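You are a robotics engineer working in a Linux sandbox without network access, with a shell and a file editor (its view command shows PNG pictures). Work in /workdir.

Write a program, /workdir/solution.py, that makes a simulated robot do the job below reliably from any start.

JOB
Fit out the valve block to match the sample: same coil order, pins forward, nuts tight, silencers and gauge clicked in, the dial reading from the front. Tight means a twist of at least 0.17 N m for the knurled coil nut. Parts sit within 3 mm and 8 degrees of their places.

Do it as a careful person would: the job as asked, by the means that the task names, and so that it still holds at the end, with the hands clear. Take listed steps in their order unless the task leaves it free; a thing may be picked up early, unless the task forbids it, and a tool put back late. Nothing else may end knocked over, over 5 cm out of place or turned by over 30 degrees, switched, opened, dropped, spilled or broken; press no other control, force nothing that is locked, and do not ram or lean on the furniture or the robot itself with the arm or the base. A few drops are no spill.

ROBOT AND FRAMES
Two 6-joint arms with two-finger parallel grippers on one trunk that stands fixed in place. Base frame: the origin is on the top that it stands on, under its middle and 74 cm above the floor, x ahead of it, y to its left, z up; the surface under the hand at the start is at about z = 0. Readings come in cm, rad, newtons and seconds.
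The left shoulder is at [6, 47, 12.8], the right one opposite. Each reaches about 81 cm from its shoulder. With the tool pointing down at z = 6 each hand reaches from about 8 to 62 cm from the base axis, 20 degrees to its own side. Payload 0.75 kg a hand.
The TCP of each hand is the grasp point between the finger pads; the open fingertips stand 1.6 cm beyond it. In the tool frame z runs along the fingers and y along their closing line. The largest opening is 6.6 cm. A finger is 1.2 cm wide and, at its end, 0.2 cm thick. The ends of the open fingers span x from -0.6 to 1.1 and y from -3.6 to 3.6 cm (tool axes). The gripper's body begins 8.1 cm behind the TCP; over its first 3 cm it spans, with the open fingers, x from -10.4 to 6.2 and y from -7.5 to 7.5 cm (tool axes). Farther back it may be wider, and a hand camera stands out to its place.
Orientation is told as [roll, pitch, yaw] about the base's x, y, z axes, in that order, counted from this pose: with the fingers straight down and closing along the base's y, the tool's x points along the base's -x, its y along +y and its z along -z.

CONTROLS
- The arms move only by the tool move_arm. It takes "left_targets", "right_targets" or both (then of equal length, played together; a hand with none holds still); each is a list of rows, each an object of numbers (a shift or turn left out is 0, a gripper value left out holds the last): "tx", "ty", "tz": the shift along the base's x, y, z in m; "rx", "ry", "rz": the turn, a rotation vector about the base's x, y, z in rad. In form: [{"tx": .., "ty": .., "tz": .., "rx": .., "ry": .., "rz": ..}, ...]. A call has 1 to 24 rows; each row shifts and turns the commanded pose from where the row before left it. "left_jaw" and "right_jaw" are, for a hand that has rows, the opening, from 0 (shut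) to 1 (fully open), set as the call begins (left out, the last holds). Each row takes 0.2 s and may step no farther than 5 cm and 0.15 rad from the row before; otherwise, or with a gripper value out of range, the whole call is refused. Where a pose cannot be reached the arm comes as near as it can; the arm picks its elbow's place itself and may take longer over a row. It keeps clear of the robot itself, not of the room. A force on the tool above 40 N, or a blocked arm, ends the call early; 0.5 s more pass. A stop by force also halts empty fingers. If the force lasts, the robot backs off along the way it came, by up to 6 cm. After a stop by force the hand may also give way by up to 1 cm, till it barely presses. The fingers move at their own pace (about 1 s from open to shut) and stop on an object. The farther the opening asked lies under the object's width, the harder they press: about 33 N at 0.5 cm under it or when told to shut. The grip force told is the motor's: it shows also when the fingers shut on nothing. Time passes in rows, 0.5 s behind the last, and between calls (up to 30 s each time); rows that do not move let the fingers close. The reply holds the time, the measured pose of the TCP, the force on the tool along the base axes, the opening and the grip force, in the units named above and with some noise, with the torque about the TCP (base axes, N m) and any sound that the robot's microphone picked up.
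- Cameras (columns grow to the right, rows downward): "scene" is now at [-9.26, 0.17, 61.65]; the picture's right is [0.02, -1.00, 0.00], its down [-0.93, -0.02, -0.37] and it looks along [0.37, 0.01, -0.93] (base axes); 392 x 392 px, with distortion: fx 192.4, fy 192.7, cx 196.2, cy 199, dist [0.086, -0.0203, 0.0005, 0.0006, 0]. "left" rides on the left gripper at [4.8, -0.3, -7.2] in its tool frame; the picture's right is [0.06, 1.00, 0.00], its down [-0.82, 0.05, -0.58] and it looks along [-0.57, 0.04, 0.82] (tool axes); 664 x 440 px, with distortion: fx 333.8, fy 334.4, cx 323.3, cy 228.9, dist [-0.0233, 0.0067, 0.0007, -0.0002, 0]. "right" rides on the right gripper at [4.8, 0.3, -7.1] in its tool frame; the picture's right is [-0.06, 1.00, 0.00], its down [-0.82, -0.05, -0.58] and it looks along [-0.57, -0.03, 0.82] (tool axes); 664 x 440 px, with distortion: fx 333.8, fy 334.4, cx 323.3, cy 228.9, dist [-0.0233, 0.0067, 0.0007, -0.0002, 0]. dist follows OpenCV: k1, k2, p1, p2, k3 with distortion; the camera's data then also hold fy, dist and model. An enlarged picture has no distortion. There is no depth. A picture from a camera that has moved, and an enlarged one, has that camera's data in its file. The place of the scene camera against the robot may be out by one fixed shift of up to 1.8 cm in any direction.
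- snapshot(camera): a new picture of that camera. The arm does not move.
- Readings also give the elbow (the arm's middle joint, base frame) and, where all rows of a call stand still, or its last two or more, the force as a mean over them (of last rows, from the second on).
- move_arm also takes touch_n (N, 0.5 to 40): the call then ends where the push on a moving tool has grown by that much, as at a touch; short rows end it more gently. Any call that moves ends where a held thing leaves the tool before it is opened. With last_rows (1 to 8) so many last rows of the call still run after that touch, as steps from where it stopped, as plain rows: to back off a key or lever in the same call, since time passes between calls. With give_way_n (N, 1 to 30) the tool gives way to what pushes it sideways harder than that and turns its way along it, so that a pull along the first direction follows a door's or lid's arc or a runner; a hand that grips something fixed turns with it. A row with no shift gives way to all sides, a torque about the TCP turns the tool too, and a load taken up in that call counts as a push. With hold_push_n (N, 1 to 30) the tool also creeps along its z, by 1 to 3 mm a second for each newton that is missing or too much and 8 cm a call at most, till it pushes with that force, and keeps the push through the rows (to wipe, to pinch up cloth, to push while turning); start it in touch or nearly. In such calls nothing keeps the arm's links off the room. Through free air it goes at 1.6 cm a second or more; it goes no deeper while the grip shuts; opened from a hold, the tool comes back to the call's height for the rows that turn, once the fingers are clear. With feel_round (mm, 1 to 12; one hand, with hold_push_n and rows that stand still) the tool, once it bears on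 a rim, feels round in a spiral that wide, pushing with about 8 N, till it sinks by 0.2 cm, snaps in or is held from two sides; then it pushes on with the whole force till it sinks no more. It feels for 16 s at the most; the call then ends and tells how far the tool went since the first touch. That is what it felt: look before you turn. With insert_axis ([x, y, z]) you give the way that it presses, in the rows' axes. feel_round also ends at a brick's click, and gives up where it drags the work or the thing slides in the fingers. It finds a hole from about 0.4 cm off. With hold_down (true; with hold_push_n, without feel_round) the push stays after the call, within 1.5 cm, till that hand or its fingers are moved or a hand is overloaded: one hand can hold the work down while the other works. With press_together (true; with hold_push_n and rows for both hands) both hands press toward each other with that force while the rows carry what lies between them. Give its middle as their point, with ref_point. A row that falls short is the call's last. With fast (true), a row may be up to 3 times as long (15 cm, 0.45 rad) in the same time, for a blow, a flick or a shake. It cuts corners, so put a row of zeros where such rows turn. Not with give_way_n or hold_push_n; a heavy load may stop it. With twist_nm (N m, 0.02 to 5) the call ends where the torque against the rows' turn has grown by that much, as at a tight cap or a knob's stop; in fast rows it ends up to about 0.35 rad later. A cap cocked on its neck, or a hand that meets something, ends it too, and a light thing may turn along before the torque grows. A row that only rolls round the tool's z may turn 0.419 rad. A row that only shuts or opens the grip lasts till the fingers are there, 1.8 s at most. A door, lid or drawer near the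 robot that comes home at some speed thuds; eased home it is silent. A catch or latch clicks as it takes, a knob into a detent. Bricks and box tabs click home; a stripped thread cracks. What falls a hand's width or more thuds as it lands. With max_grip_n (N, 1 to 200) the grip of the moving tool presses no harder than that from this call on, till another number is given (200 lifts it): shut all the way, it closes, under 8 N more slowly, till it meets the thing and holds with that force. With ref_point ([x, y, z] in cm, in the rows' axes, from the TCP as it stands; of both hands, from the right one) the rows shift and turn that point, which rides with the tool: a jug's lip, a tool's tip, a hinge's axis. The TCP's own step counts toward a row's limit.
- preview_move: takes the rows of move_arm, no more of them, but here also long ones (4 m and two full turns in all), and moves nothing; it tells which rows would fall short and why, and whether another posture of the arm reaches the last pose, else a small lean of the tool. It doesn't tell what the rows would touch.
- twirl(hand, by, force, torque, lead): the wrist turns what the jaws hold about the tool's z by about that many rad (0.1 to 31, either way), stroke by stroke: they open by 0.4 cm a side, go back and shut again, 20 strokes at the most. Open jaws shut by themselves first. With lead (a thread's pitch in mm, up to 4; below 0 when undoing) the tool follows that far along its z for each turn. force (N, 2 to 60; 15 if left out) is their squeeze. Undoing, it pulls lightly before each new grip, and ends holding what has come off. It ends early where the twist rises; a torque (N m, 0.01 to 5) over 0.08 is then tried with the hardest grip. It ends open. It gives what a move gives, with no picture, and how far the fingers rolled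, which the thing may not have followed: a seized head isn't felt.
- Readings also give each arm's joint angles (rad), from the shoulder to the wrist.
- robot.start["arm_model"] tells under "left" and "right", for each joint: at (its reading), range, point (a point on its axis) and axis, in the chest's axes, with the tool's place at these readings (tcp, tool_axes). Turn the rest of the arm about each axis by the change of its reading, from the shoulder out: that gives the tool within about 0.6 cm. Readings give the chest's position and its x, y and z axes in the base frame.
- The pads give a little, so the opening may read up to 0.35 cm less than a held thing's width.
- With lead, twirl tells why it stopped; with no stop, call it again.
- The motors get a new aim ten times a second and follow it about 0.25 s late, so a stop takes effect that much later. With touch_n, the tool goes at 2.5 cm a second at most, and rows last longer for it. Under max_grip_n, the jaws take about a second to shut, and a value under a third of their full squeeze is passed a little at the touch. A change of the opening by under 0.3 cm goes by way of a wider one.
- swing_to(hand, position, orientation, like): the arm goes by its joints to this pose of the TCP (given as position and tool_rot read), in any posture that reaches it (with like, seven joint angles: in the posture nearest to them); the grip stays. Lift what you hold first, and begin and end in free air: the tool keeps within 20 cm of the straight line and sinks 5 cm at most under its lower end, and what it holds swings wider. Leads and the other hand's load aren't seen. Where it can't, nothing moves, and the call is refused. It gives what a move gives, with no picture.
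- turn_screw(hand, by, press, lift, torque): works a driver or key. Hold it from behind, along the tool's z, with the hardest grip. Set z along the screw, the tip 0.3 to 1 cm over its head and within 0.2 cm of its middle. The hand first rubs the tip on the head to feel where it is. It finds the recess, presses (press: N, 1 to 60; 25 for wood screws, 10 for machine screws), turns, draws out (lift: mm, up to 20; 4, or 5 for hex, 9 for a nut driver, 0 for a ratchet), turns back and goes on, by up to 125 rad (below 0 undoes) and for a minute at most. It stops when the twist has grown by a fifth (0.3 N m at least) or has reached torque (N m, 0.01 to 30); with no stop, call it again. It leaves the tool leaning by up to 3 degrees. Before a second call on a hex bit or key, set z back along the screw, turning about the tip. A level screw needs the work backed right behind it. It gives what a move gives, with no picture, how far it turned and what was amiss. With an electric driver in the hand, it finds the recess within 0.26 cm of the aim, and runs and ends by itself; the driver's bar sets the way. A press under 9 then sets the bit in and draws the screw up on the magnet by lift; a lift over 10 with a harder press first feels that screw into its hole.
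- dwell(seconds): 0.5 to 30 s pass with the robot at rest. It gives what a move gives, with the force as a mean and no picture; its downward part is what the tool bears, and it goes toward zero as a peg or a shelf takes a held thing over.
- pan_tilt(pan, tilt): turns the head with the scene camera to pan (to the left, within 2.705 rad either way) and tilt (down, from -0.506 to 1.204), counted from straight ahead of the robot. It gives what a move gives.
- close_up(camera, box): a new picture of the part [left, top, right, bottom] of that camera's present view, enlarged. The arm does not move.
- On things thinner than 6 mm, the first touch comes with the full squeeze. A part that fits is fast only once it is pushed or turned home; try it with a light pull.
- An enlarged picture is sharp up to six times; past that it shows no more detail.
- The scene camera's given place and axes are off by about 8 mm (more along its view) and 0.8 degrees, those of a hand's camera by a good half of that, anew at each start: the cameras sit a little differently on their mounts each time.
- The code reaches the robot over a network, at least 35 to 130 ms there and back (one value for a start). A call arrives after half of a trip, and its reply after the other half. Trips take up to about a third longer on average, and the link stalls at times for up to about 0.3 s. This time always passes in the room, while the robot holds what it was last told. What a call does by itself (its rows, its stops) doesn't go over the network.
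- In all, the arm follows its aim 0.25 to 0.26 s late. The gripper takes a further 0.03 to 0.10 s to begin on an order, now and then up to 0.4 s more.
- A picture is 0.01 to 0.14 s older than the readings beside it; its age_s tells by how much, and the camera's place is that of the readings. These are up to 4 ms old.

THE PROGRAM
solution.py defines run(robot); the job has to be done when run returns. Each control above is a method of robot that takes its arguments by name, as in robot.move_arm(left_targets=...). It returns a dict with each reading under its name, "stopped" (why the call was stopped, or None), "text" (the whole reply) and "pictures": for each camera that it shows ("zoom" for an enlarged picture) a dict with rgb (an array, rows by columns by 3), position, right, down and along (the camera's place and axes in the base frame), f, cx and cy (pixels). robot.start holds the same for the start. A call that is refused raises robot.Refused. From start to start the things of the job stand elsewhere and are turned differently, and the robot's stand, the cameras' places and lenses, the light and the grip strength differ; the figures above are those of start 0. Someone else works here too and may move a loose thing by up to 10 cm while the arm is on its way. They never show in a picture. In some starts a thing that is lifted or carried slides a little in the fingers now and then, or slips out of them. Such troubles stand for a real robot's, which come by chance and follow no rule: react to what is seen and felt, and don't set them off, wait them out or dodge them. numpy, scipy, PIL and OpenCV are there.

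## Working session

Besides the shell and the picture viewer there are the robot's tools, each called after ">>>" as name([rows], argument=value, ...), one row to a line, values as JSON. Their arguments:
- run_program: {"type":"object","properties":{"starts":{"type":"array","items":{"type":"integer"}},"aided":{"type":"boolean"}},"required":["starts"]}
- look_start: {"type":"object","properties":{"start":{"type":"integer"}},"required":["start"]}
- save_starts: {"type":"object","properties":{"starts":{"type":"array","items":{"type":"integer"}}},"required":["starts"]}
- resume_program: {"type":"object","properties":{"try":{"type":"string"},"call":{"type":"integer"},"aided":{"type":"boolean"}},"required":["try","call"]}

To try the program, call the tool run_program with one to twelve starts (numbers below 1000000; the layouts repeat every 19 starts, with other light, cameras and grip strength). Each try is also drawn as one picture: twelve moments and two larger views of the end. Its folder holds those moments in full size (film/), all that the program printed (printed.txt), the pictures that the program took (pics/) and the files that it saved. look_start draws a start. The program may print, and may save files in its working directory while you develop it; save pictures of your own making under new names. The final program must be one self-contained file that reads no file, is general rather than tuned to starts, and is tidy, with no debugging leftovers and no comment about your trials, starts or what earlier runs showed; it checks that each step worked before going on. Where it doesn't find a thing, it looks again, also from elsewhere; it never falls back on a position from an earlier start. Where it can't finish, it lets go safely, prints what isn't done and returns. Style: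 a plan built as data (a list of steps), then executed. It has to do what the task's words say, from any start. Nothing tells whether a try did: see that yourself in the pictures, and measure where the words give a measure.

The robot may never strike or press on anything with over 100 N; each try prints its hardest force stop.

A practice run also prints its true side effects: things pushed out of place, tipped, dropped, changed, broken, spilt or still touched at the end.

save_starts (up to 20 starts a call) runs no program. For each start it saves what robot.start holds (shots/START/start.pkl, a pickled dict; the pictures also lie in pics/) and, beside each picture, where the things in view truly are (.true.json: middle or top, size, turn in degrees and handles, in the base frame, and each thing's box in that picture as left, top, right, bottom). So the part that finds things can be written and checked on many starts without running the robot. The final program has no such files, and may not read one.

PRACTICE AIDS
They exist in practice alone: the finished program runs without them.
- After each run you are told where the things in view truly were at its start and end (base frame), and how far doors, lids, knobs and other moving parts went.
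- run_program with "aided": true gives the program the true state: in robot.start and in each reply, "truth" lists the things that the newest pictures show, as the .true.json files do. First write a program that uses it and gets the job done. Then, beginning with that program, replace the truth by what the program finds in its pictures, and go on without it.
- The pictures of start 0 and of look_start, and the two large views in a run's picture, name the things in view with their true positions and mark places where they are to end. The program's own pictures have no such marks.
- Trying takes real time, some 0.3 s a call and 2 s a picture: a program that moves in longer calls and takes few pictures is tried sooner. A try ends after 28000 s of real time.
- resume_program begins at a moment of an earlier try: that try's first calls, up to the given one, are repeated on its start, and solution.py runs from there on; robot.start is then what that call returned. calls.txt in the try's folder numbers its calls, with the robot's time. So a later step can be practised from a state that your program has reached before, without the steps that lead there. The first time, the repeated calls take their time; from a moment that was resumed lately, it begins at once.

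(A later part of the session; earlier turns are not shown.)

View /workdir/v/a.png

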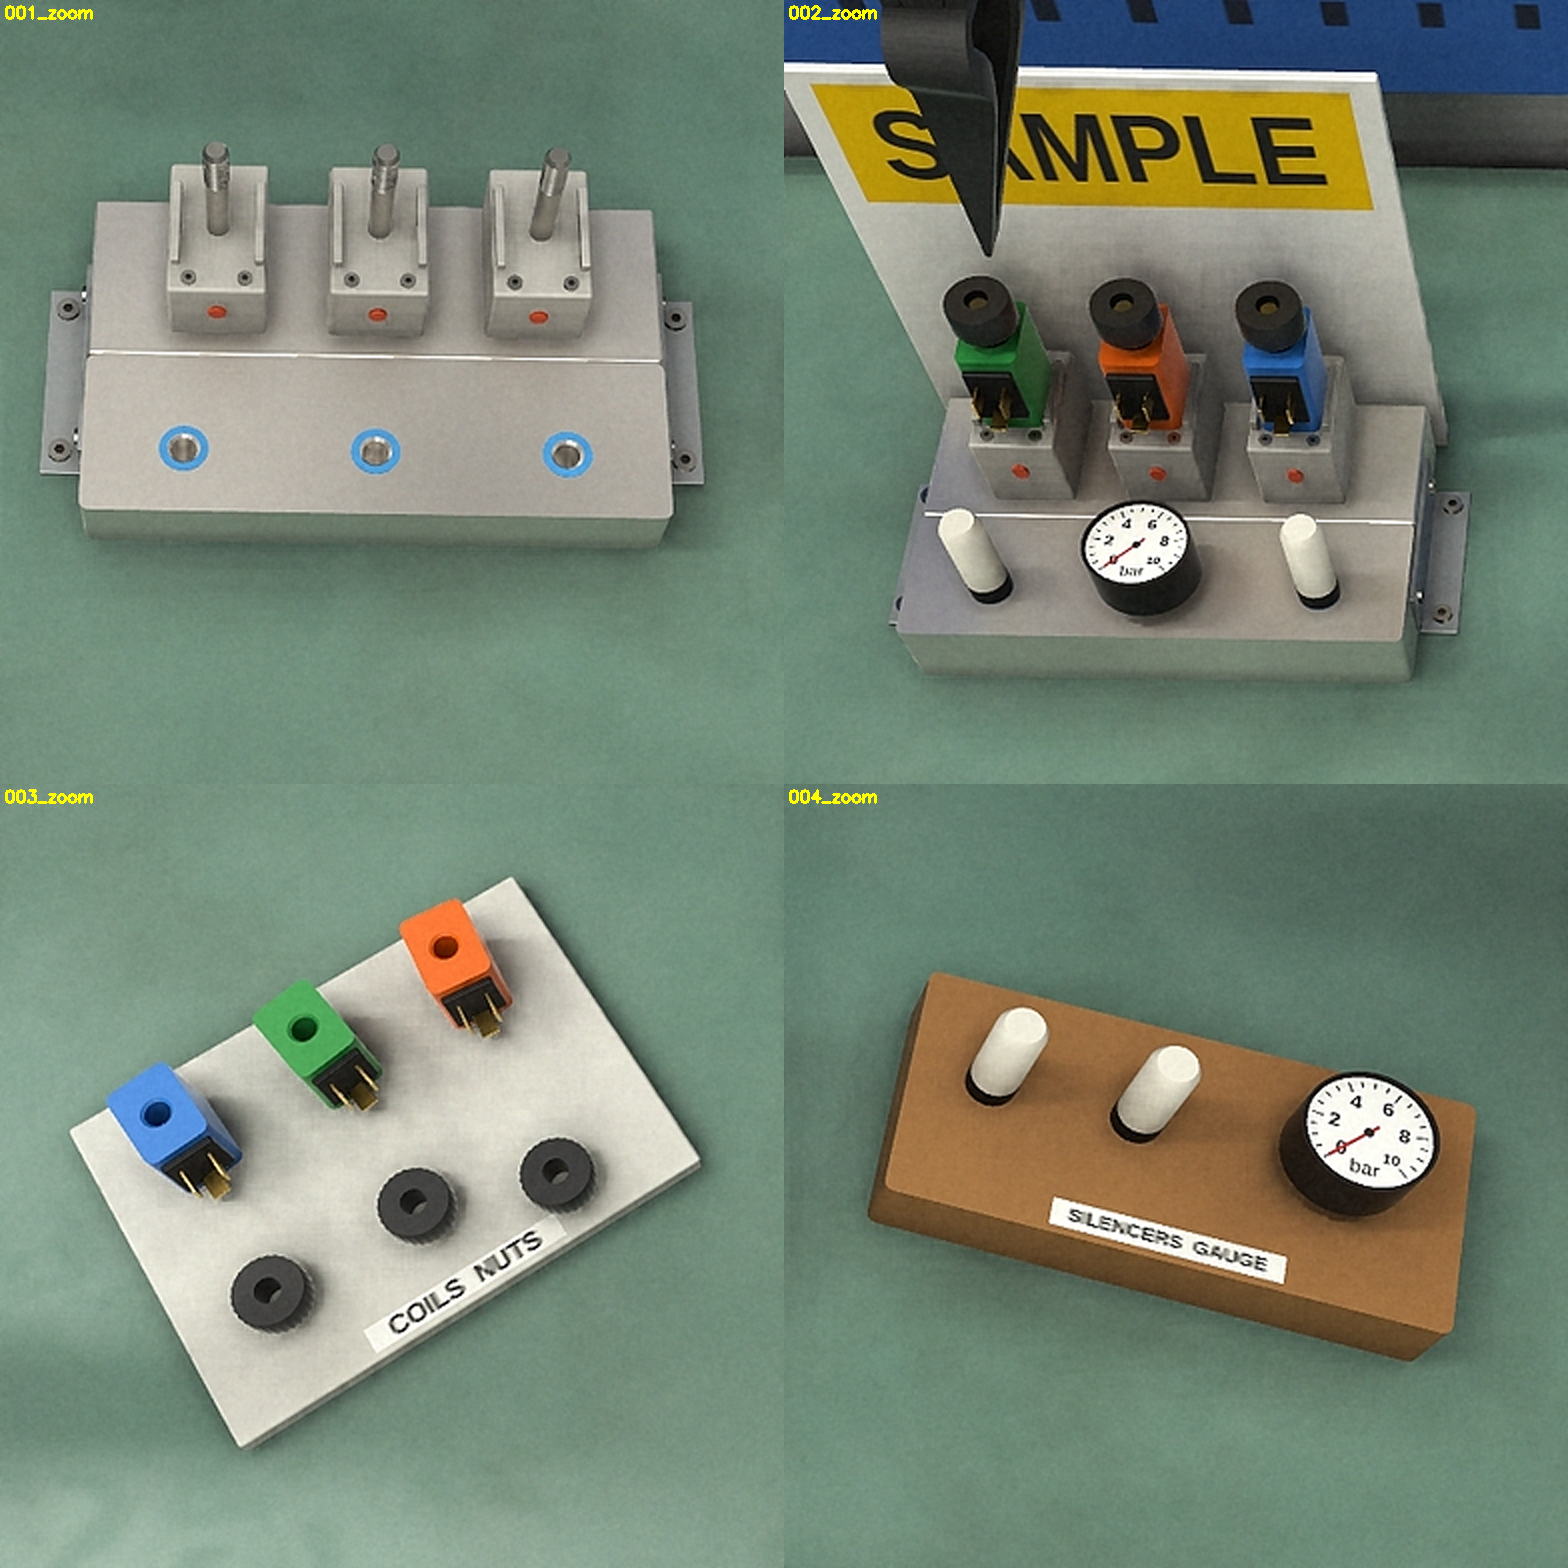

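View /workdir/v/b.png

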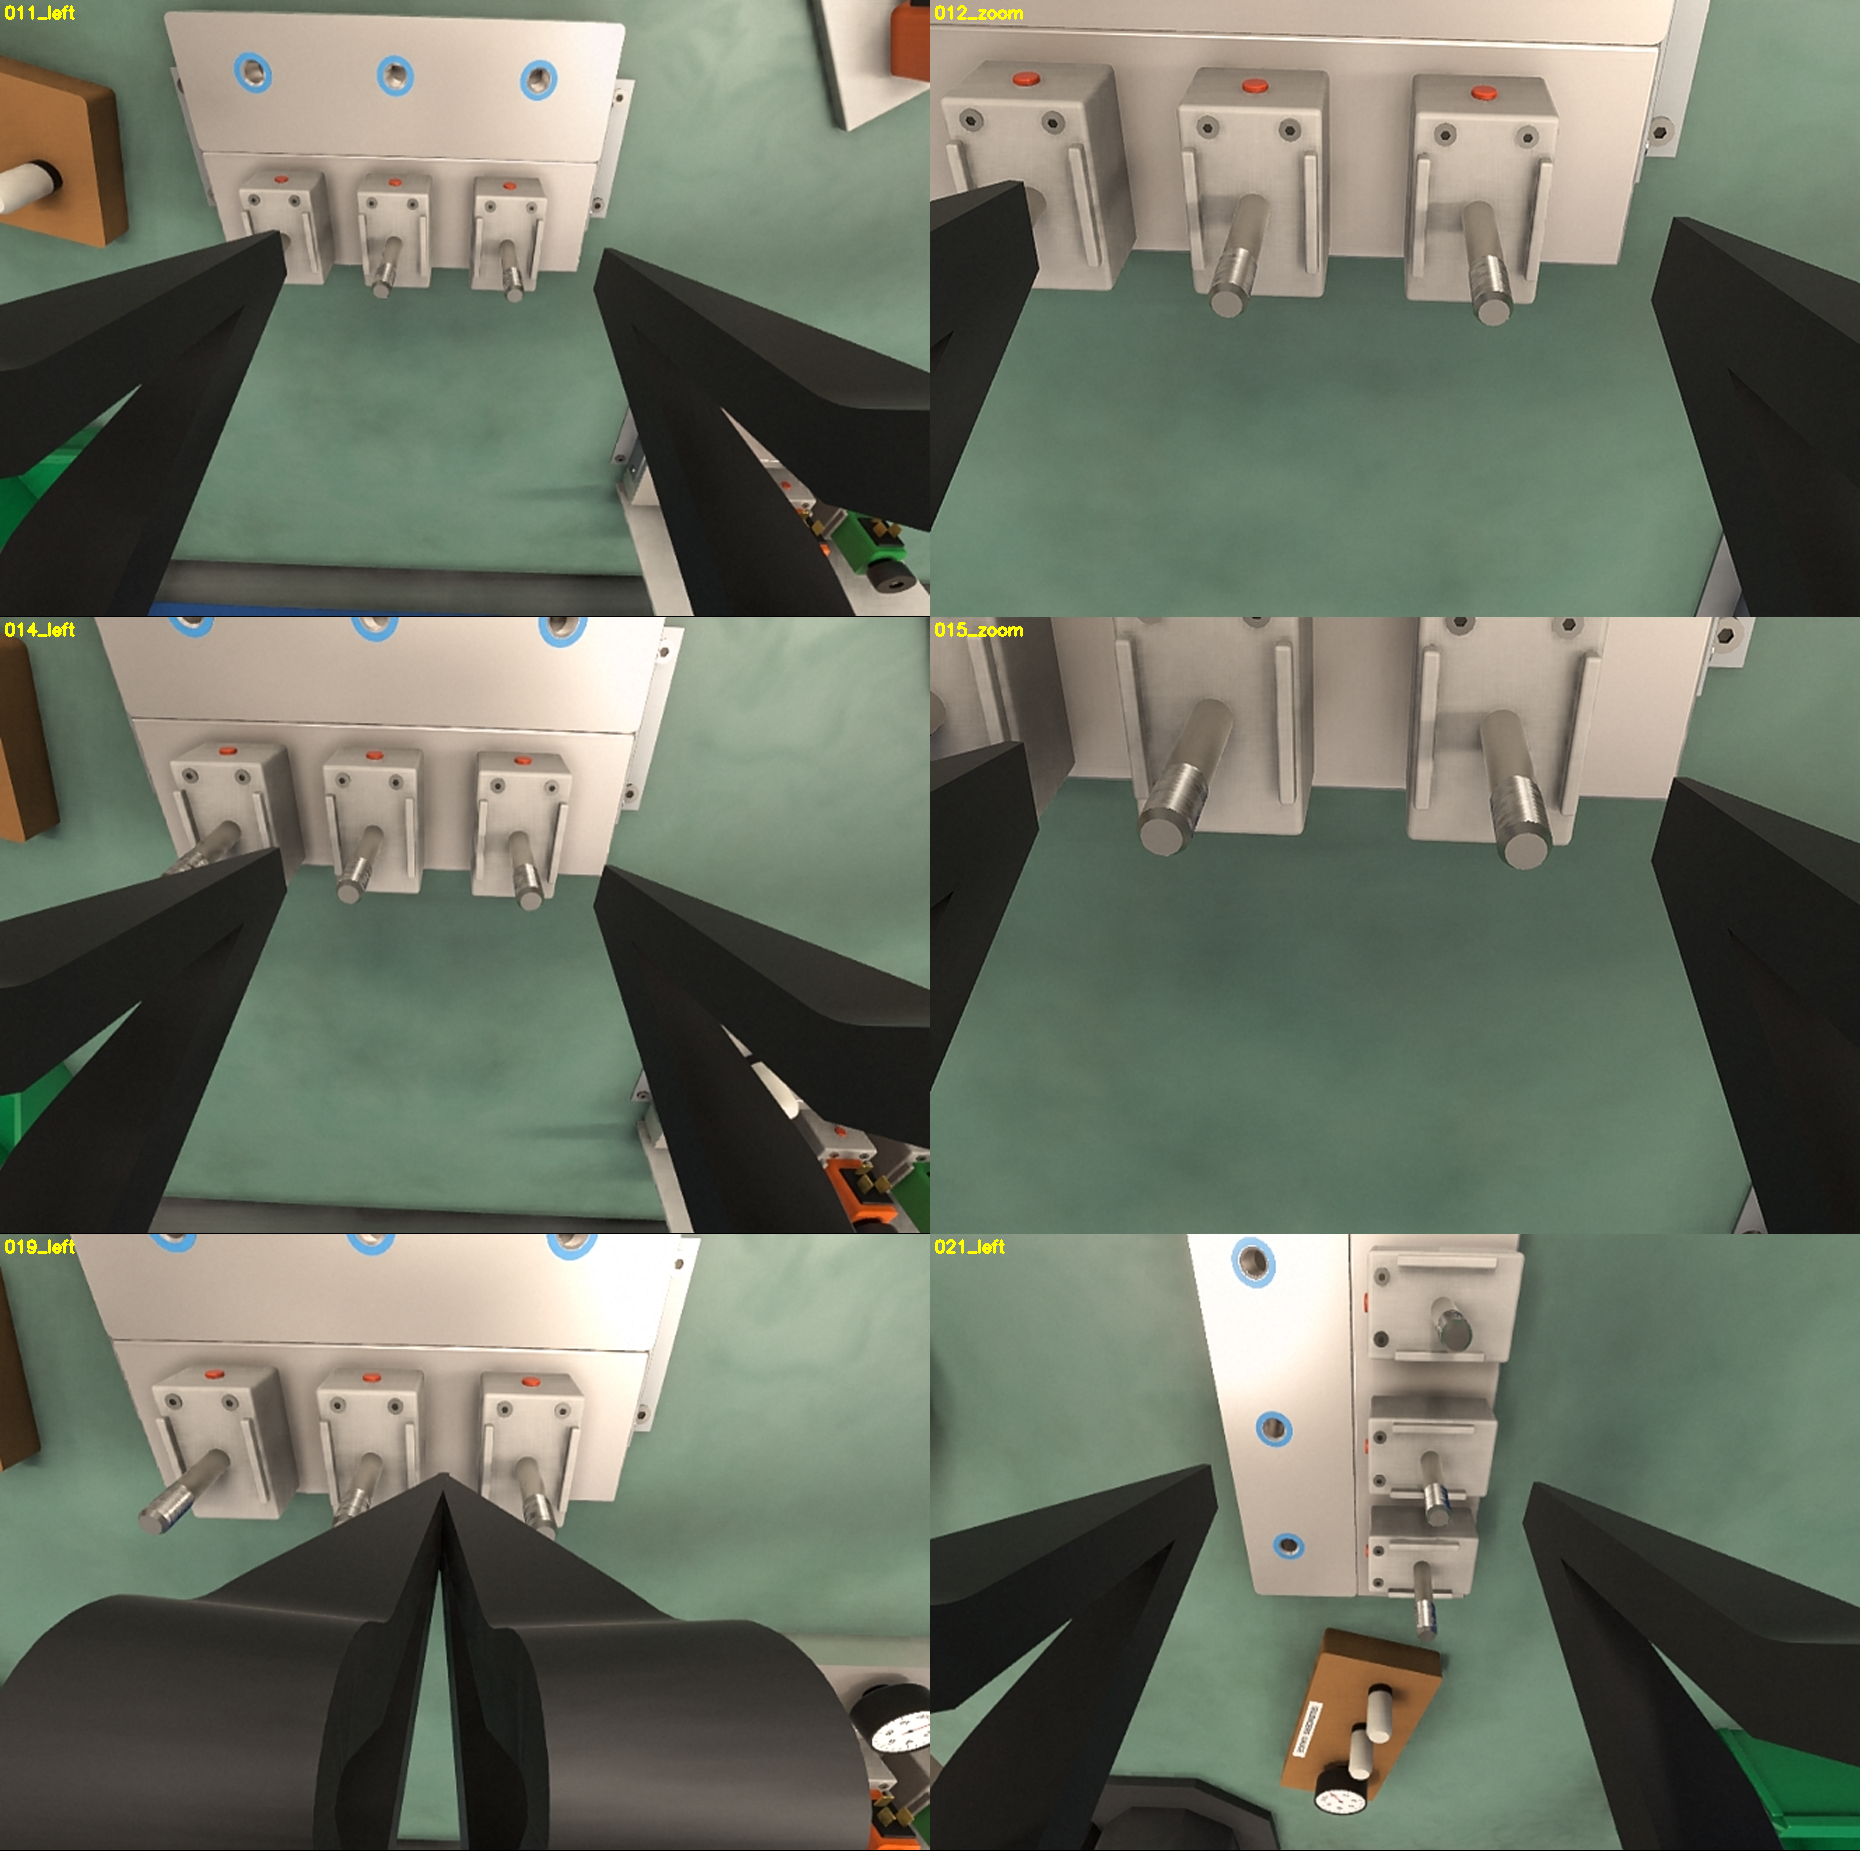

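View /workdir/v/c.png

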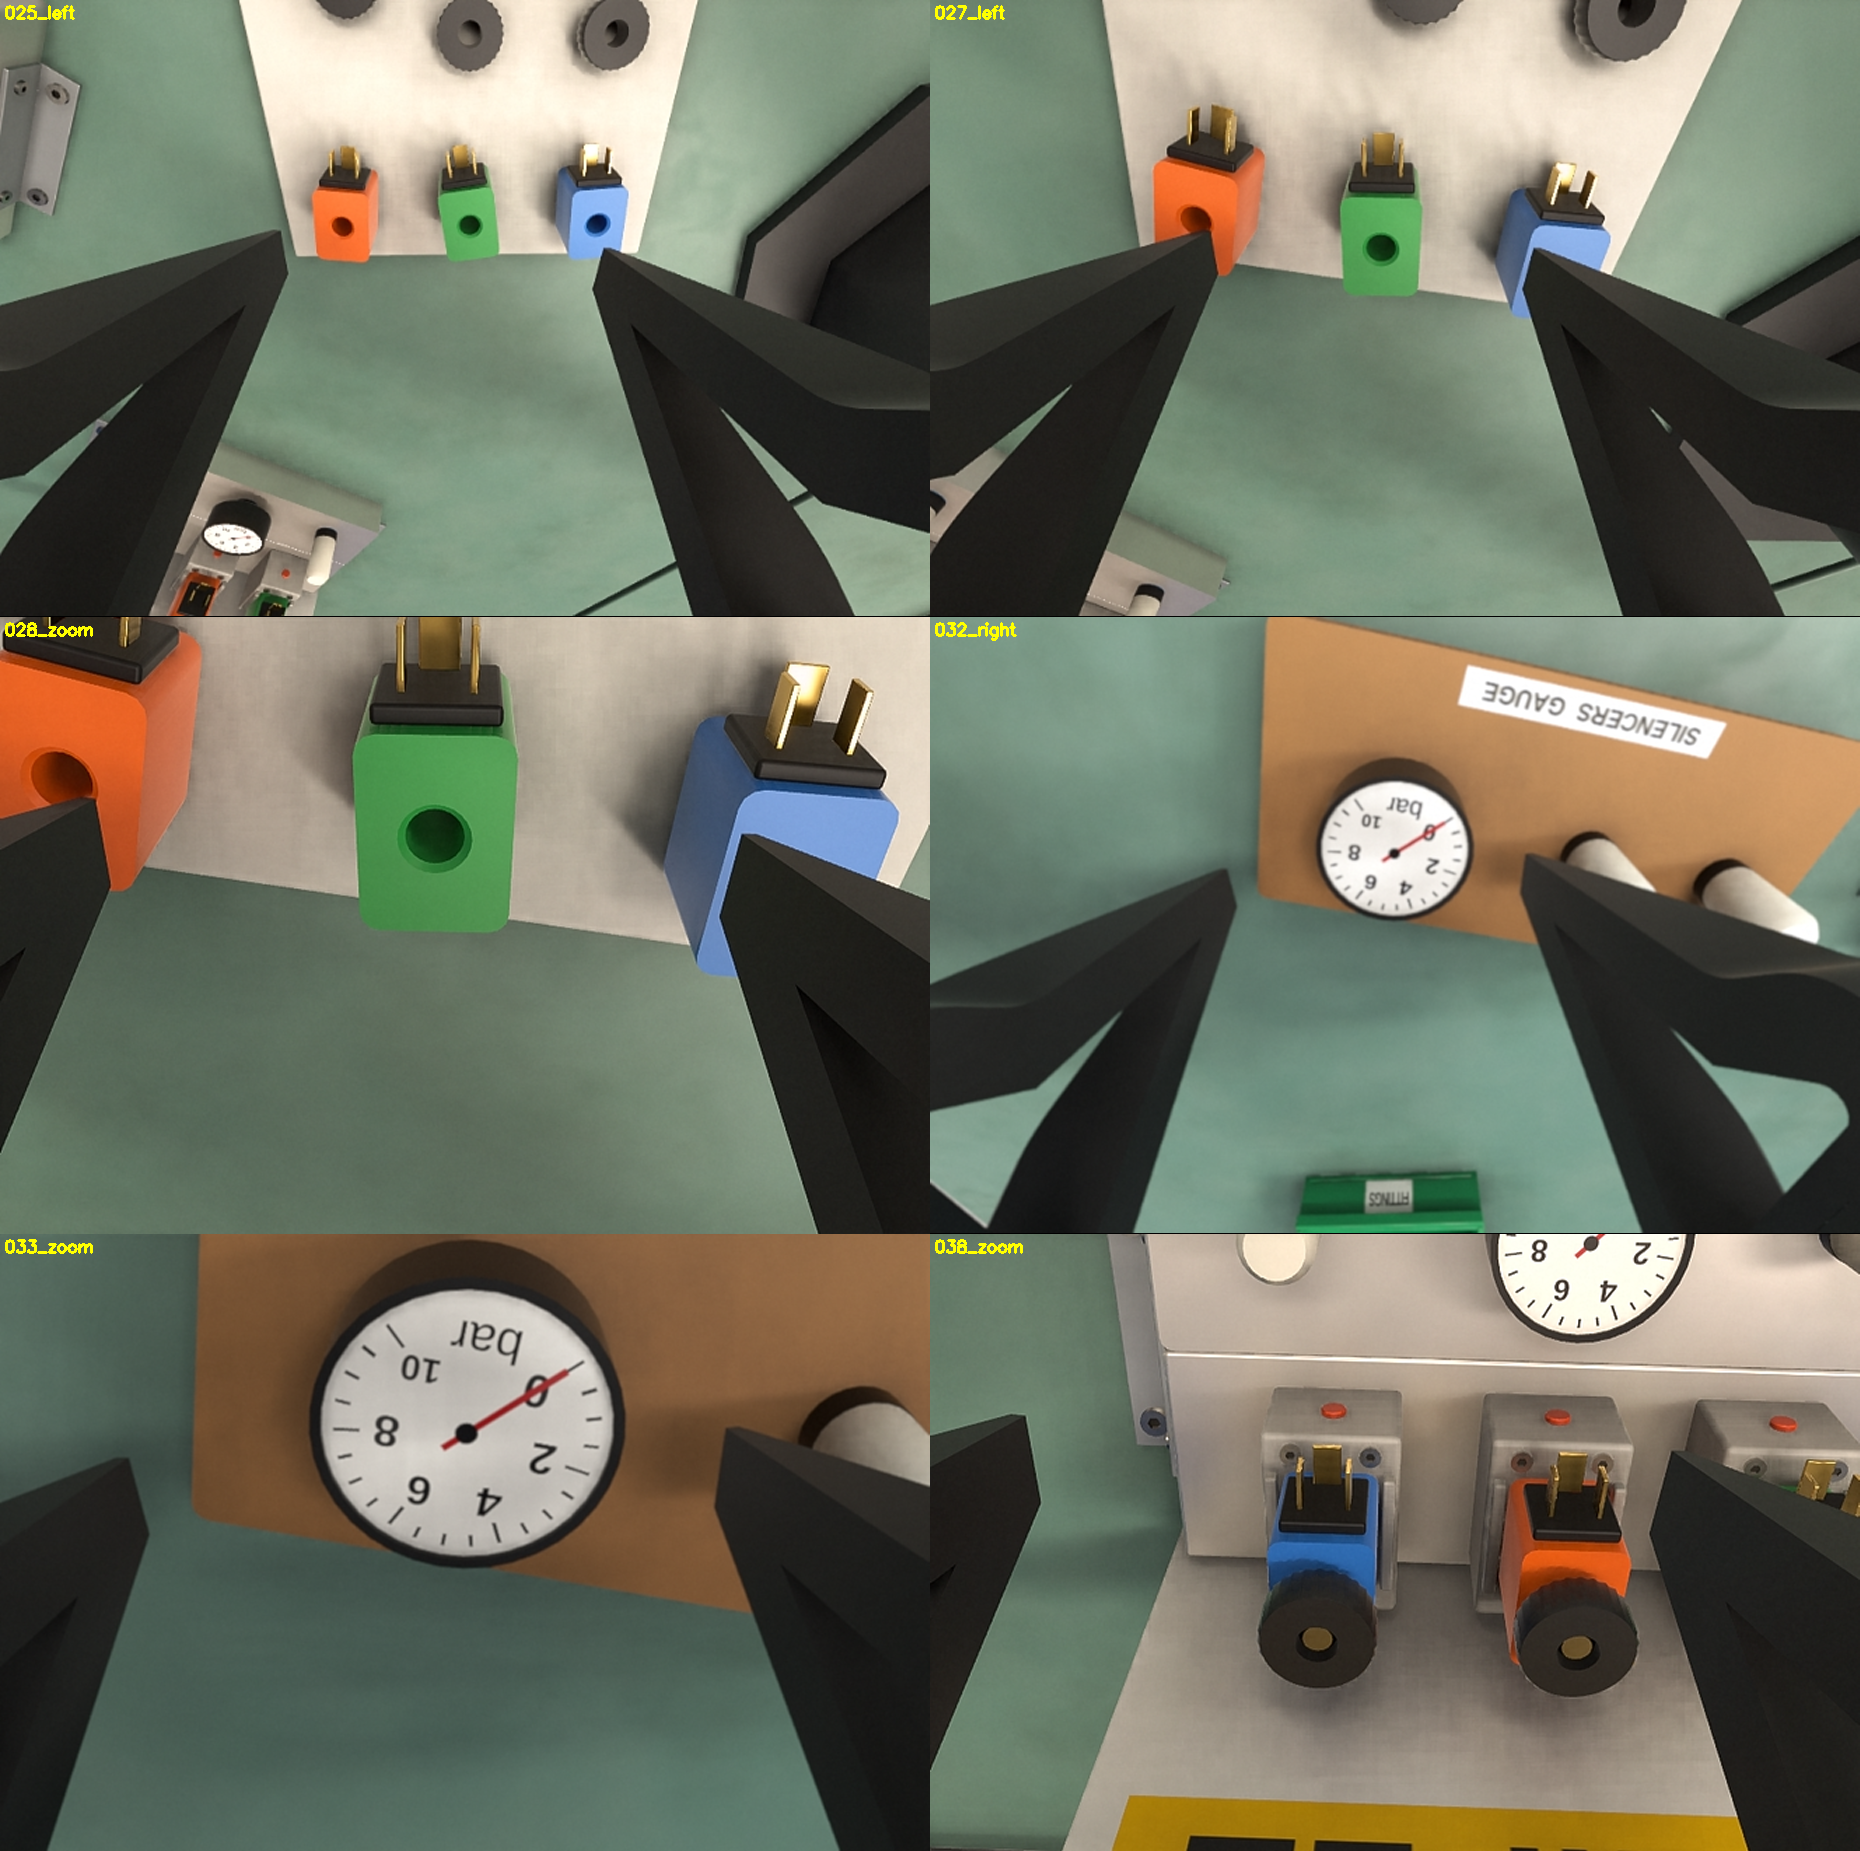

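```bash
cd /workdir; cat > solution.py <<'EOF'
import numpy as np, pickle
from scipy.spatial.transform import Rotation as Rot
def run(robot):
    last=[robot.start]; log=[]; cmd={}
    for h in ('left','right'):
        cmd[h]=[np.array(robot.start[h+'_position']),Rot.from_euler('xyz',robot.start[h+'_tool_rot'])]
    def show(tag,r,h):
        e=(Rot.from_euler('xyz',r[h+'_tool_rot'])*cmd[h][1].inv()).as_rotvec()
        print(tag,r['clock'],np.round(cmd[h][0],2),'err',np.round(r[h+'_position']-cmd[h][0],2),np.round(e,3),r[h+'_wrist_force'],r[h+'_wrist_torque'],r[h+'_joint angles'],r['stopped'])
    def go(h,p,e,jaw=None,n=None,tag='go',still=0):
        d=(np.array(p)-cmd[h][0])/100
        R=Rot.from_euler('xyz',e)
        w=(R*cmd[h][1].inv()).as_rotvec()
        n=n or int(max(1,np.ceil(np.linalg.norm(d)/0.04),np.ceil(np.linalg.norm(w)/0.14)))
        rows=[dict(zip(('tx','ty','tz','rx','ry','rz'),map(float,np.r_[d,w]/n)))]*n+[{}]*still
        k={h+'_targets':rows}
        if jaw is not None: k[h+'_jaw']=jaw
        r=robot.move_arm(**k); last[0]=r; cmd[h]=[np.array(p,float),R]
        show(tag,r,h)
        return r
    def snap(h,tag):
        r=robot.snapshot(camera=h)
        log.append(dict(tag=tag,hand=h,pic=r['pictures'][h],read={k:v for k,v in last[0].items() if k!='pictures'},cmd=(cmd[h][0].copy(),cmd[h][1].as_matrix())))
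    print(robot.snapshot(camera='left').keys())
    go('right',[30,-35,25],[0,0,0])
    for h,o in (('left','right'),('right','left')):
        s=1 if h=='left' else -1
        c=np.array([23,0,17.])
        go(h,c,[0,0,0]); snap(h,'c')
        for i in range(3): go(h,c,[0,0,0],tag='zero')
        r=robot.dwell(seconds=3); show('dwell',r,h); last[0]=r; snap(h,'c')
        for ax in range(3):
            p=c.copy()
            for st in [0.1]*5+[-0.1]*10+[0.1]*5:
                p[ax]+=st; go(h,p,[0,0,0],tag='step%d'%ax)
                if abs(abs(p[ax]-c[ax])-0.5)<1e-6 or abs(p[ax]-c[ax])<1e-6: snap(h,'step')
        for d in ([2,0,0],[-3,0,0],[0,3,0],[0,-3,0],[0,0,5],[0,0,-3],[-3,0,-3]):
            go(h,c+d,[0,0,0]); snap(h,'out'); go(h,c,[0,0,0]); snap(h,'back')
        for e in ([.2,0,0],[-.2,0,0],[0,.2,0],[0,-.2,0],[0,0,.5],[0,0,-.5]):
            go(h,c,e); snap(h,'out'); go(h,c,[0,0,0]); snap(h,'back')
        for yaw in (-1.0*s,-2.0*s,-3.0*s,-1.5*s,0,1.2*s):
            go(h,[26-2*np.cos(yaw),-2*np.sin(yaw),19],[0,0,yaw]); snap(h,'yaw')
        go(h,[30,35*s,25],[0,0,0])
    pickle.dump(dict(log=log,model=robot.start['arm_model']),open('log.pkl','wb'))
EOF
```

```text
(no output)
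```

>>> run_program(starts=[0])

```text
start 0: the program ran to its end; ended at 207 s after 290 calls; force stops 0; side effects: none; picture: runs/004_start0/film.png
truly, at the start (base frame, cm): green valve coil middle [16.2, 23.6, 2.3], turned -46.0 degrees; orange valve coil middle [19.1, 19.5, 2.3], turned -60.0 degrees; blue valve coil middle [13.1, 27.9, 2.3], turned -50.0 degrees; knurled coil nut middle [8.2, 24.4, 1.5], turned -54.0 degrees; knurled coil nut middle [11.2, 20.2, 1.5], turned -54.0 degrees; knurled coil nut middle [12.4, 15.7, 1.5], turned 4.0 degrees; silencer middle [26.7, -20.9, 3.2], turned -106.0 degrees; silencer middle [25.5, -25.2, 3.2], turned -106.0 degrees; pressure gauge middle [23.9, -31.0, 2.7], turned -106.0 degrees; kit board middle [24.6, -26.5, 1.1], turned -106.0 degrees; kit board middle [13.7, 21.9, 0.4], turned -54.0 degrees; green parts bin middle [55.5, -33.0, 3.8], turned -88.0 degrees
truly, at the end (base frame, cm): green valve coil middle [16.2, 23.6, 2.3], turned -46.0 degrees; orange valve coil middle [19.1, 19.5, 2.3], turned -60.0 degrees; blue valve coil middle [13.1, 27.9, 2.3], turned -50.0 degrees; knurled coil nut middle [8.2, 24.4, 1.5], turned -54.0 degrees; knurled coil nut middle [11.2, 20.2, 1.5], turned -54.0 degrees; knurled coil nut middle [12.4, 15.7, 1.5], turned 4.0 degrees; silencer middle [26.7, -20.9, 3.2], turned -106.0 degrees; silencer middle [25.5, -25.2, 3.2], turned -106.0 degrees; pressure gauge middle [23.9, -31.0, 2.7], turned -106.0 degrees; kit board middle [24.6, -26.5, 1.1], turned -106.0 degrees; kit board middle [13.7, 21.9, 0.4], turned -54.0 degrees; green parts bin middle [55.5, -33.0, 3.8], turned -88.0 degrees
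7, -0.07, 0.0] [1.23, 0.529, 0.0, 1.026, -0.01, 1.602, 1.23] None
go 180.1 [23.  0. 17.] err [-0.05 -0.3   0.09] [-0.002 -0.014 -0.007] [-5.3, -11.0, -4.1] [0.07, -0.11, -0.06] [1.154, 0.567, 0.0, 0.944, 0.173, 1.705, 1.176] None
go 181.1 [23.  0. 17.] err [-0.07  0.04 -0.78] [-0.014  0.007  0.005] [3.7, 12.9, 2.0] [-0.11, 0.13, 0.03] [1.225, 0.529, 0.0, 1.026, 0.002, 1.602, 1.218] None
go 182.2 [23.  0. 17.] err [-0.18  0.11 -0.77] [-0.018  0.006  0.008] [3.5, 11.6, 2.2] [-0.14, 0.14, 0.0] [1.304, 0.48, 0.0, 1.117, -0.19, 1.508, 1.3] None
go 183.3 [23.  0. 17.] err [-0.04 -0.29  0.1 ] [-0.003 -0.011 -0.005] [-5.0, -8.7, -3.9] [0.07, -0.07, 0.0] [1.227, 0.506, 0.0, 1.035, -0.01, 1.6, 1.23] None
go 184.8 [23.  0. 17.] err [-0.16 -0.1   0.13] [ 0.007  0.002 -0.003] [0.8, 1.4, 1.8] [-0.08, -0.06, 0.0] [1.225, 0.506, 0.0, 1.033, 0.003, 1.599, 0.728] None
go 186.2 [23.  0. 17.] err [-0.09 -0.22  0.12] [-0.002 -0.002  0.004] [-2.8, -5.1, -0.8] [0.01, 0.01, 0.01] [1.223, 0.506, 0.0, 1.033, 0.0, 1.604, 1.22] None
go 187.9 [23.  0. 17.] err [-0.03 -0.25  0.05] [-0.011 -0.01  -0.003] [-3.7, -8.5, -3.2] [0.06, 0.05, 0.01] [1.229, 0.513, 0.0, 1.026, -0.012, 1.611, 1.73] None
go 189.5 [23.  0. 17.] err [-0.16 -0.06 -0.07] [-0.003 -0.005 -0.004] [0.1, 0.8, 0.3] [0.09, -0.13, 0.01] [1.229, 0.513, 0.0, 1.028, -0.005, 1.602, 1.23] None
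go 191.8 [24.92 -1.68 19.  ] err [-0.24  0.   -1.27] [-0.027  0.023  0.002] [-0.3, 0.4, -3.6] [0.16, -0.05, -0.02] [1.175, 0.504, 0.0, 1.016, 0.01, 1.656, 0.175] None
go 194.0 [26.83 -1.82 19.  ] err [-0.22 -0.18  0.13] [-0.015  0.027 -0.003] [-4.0, -8.0, -2.5] [0.11, -0.02, 0.0] [1.134, 0.525, 0.0, 0.934, 0.017, 1.707, -0.86] None
go 196.3 [27.98 -0.28 19.  ] err [-0.32 -0.2   0.08] [-0.028  0.023 -0.005] [-5.5, -12.3, -4.8] [0.2, -0.01, 0.02] [1.131, 0.634, 0.0, 0.75, 0.009, 1.792, -1.862] None
go 199.2 [25.86 -1.99 19.  ] err [ 0.19 -0.11 -0.76] [-0.019  0.029  0.004] [5.5, 11.9, 2.3] [-0.13, 0.08, 0.0] [1.143, 0.51, 0.0, 0.991, 0.019, 1.67, -0.36] None
go 202.1 [24. -0. 19.] err [-0.06 -0.4   0.06] [-0.002 -0.     0.007] [-4.5, -10.8, -4.0] [0.18, -0.02, 0.01] [1.204, 0.524, 0.0, 0.941, 0.0, 1.681, 1.196] None
go 204.5 [25.28  1.86 19.  ] err [-0.28 -0.2   0.03] [-0.022 -0.012  0.008] [-4.3, -12.8, -5.4] [0.14, 0.0, -0.01] [1.206, 0.667, 0.0, 0.693, -0.019, 1.798, 2.393] None
go 207.2 [ 30. -35.  25.] err [ 0.13 -0.16  0.48] [ 0.007 -0.    -0.004] [3.4, 2.8, 2.5] [0.02, -0.14, -0.04] [0.452, -0.298, 0.0, 1.794, 0.007, 1.642, 0.454] None
```

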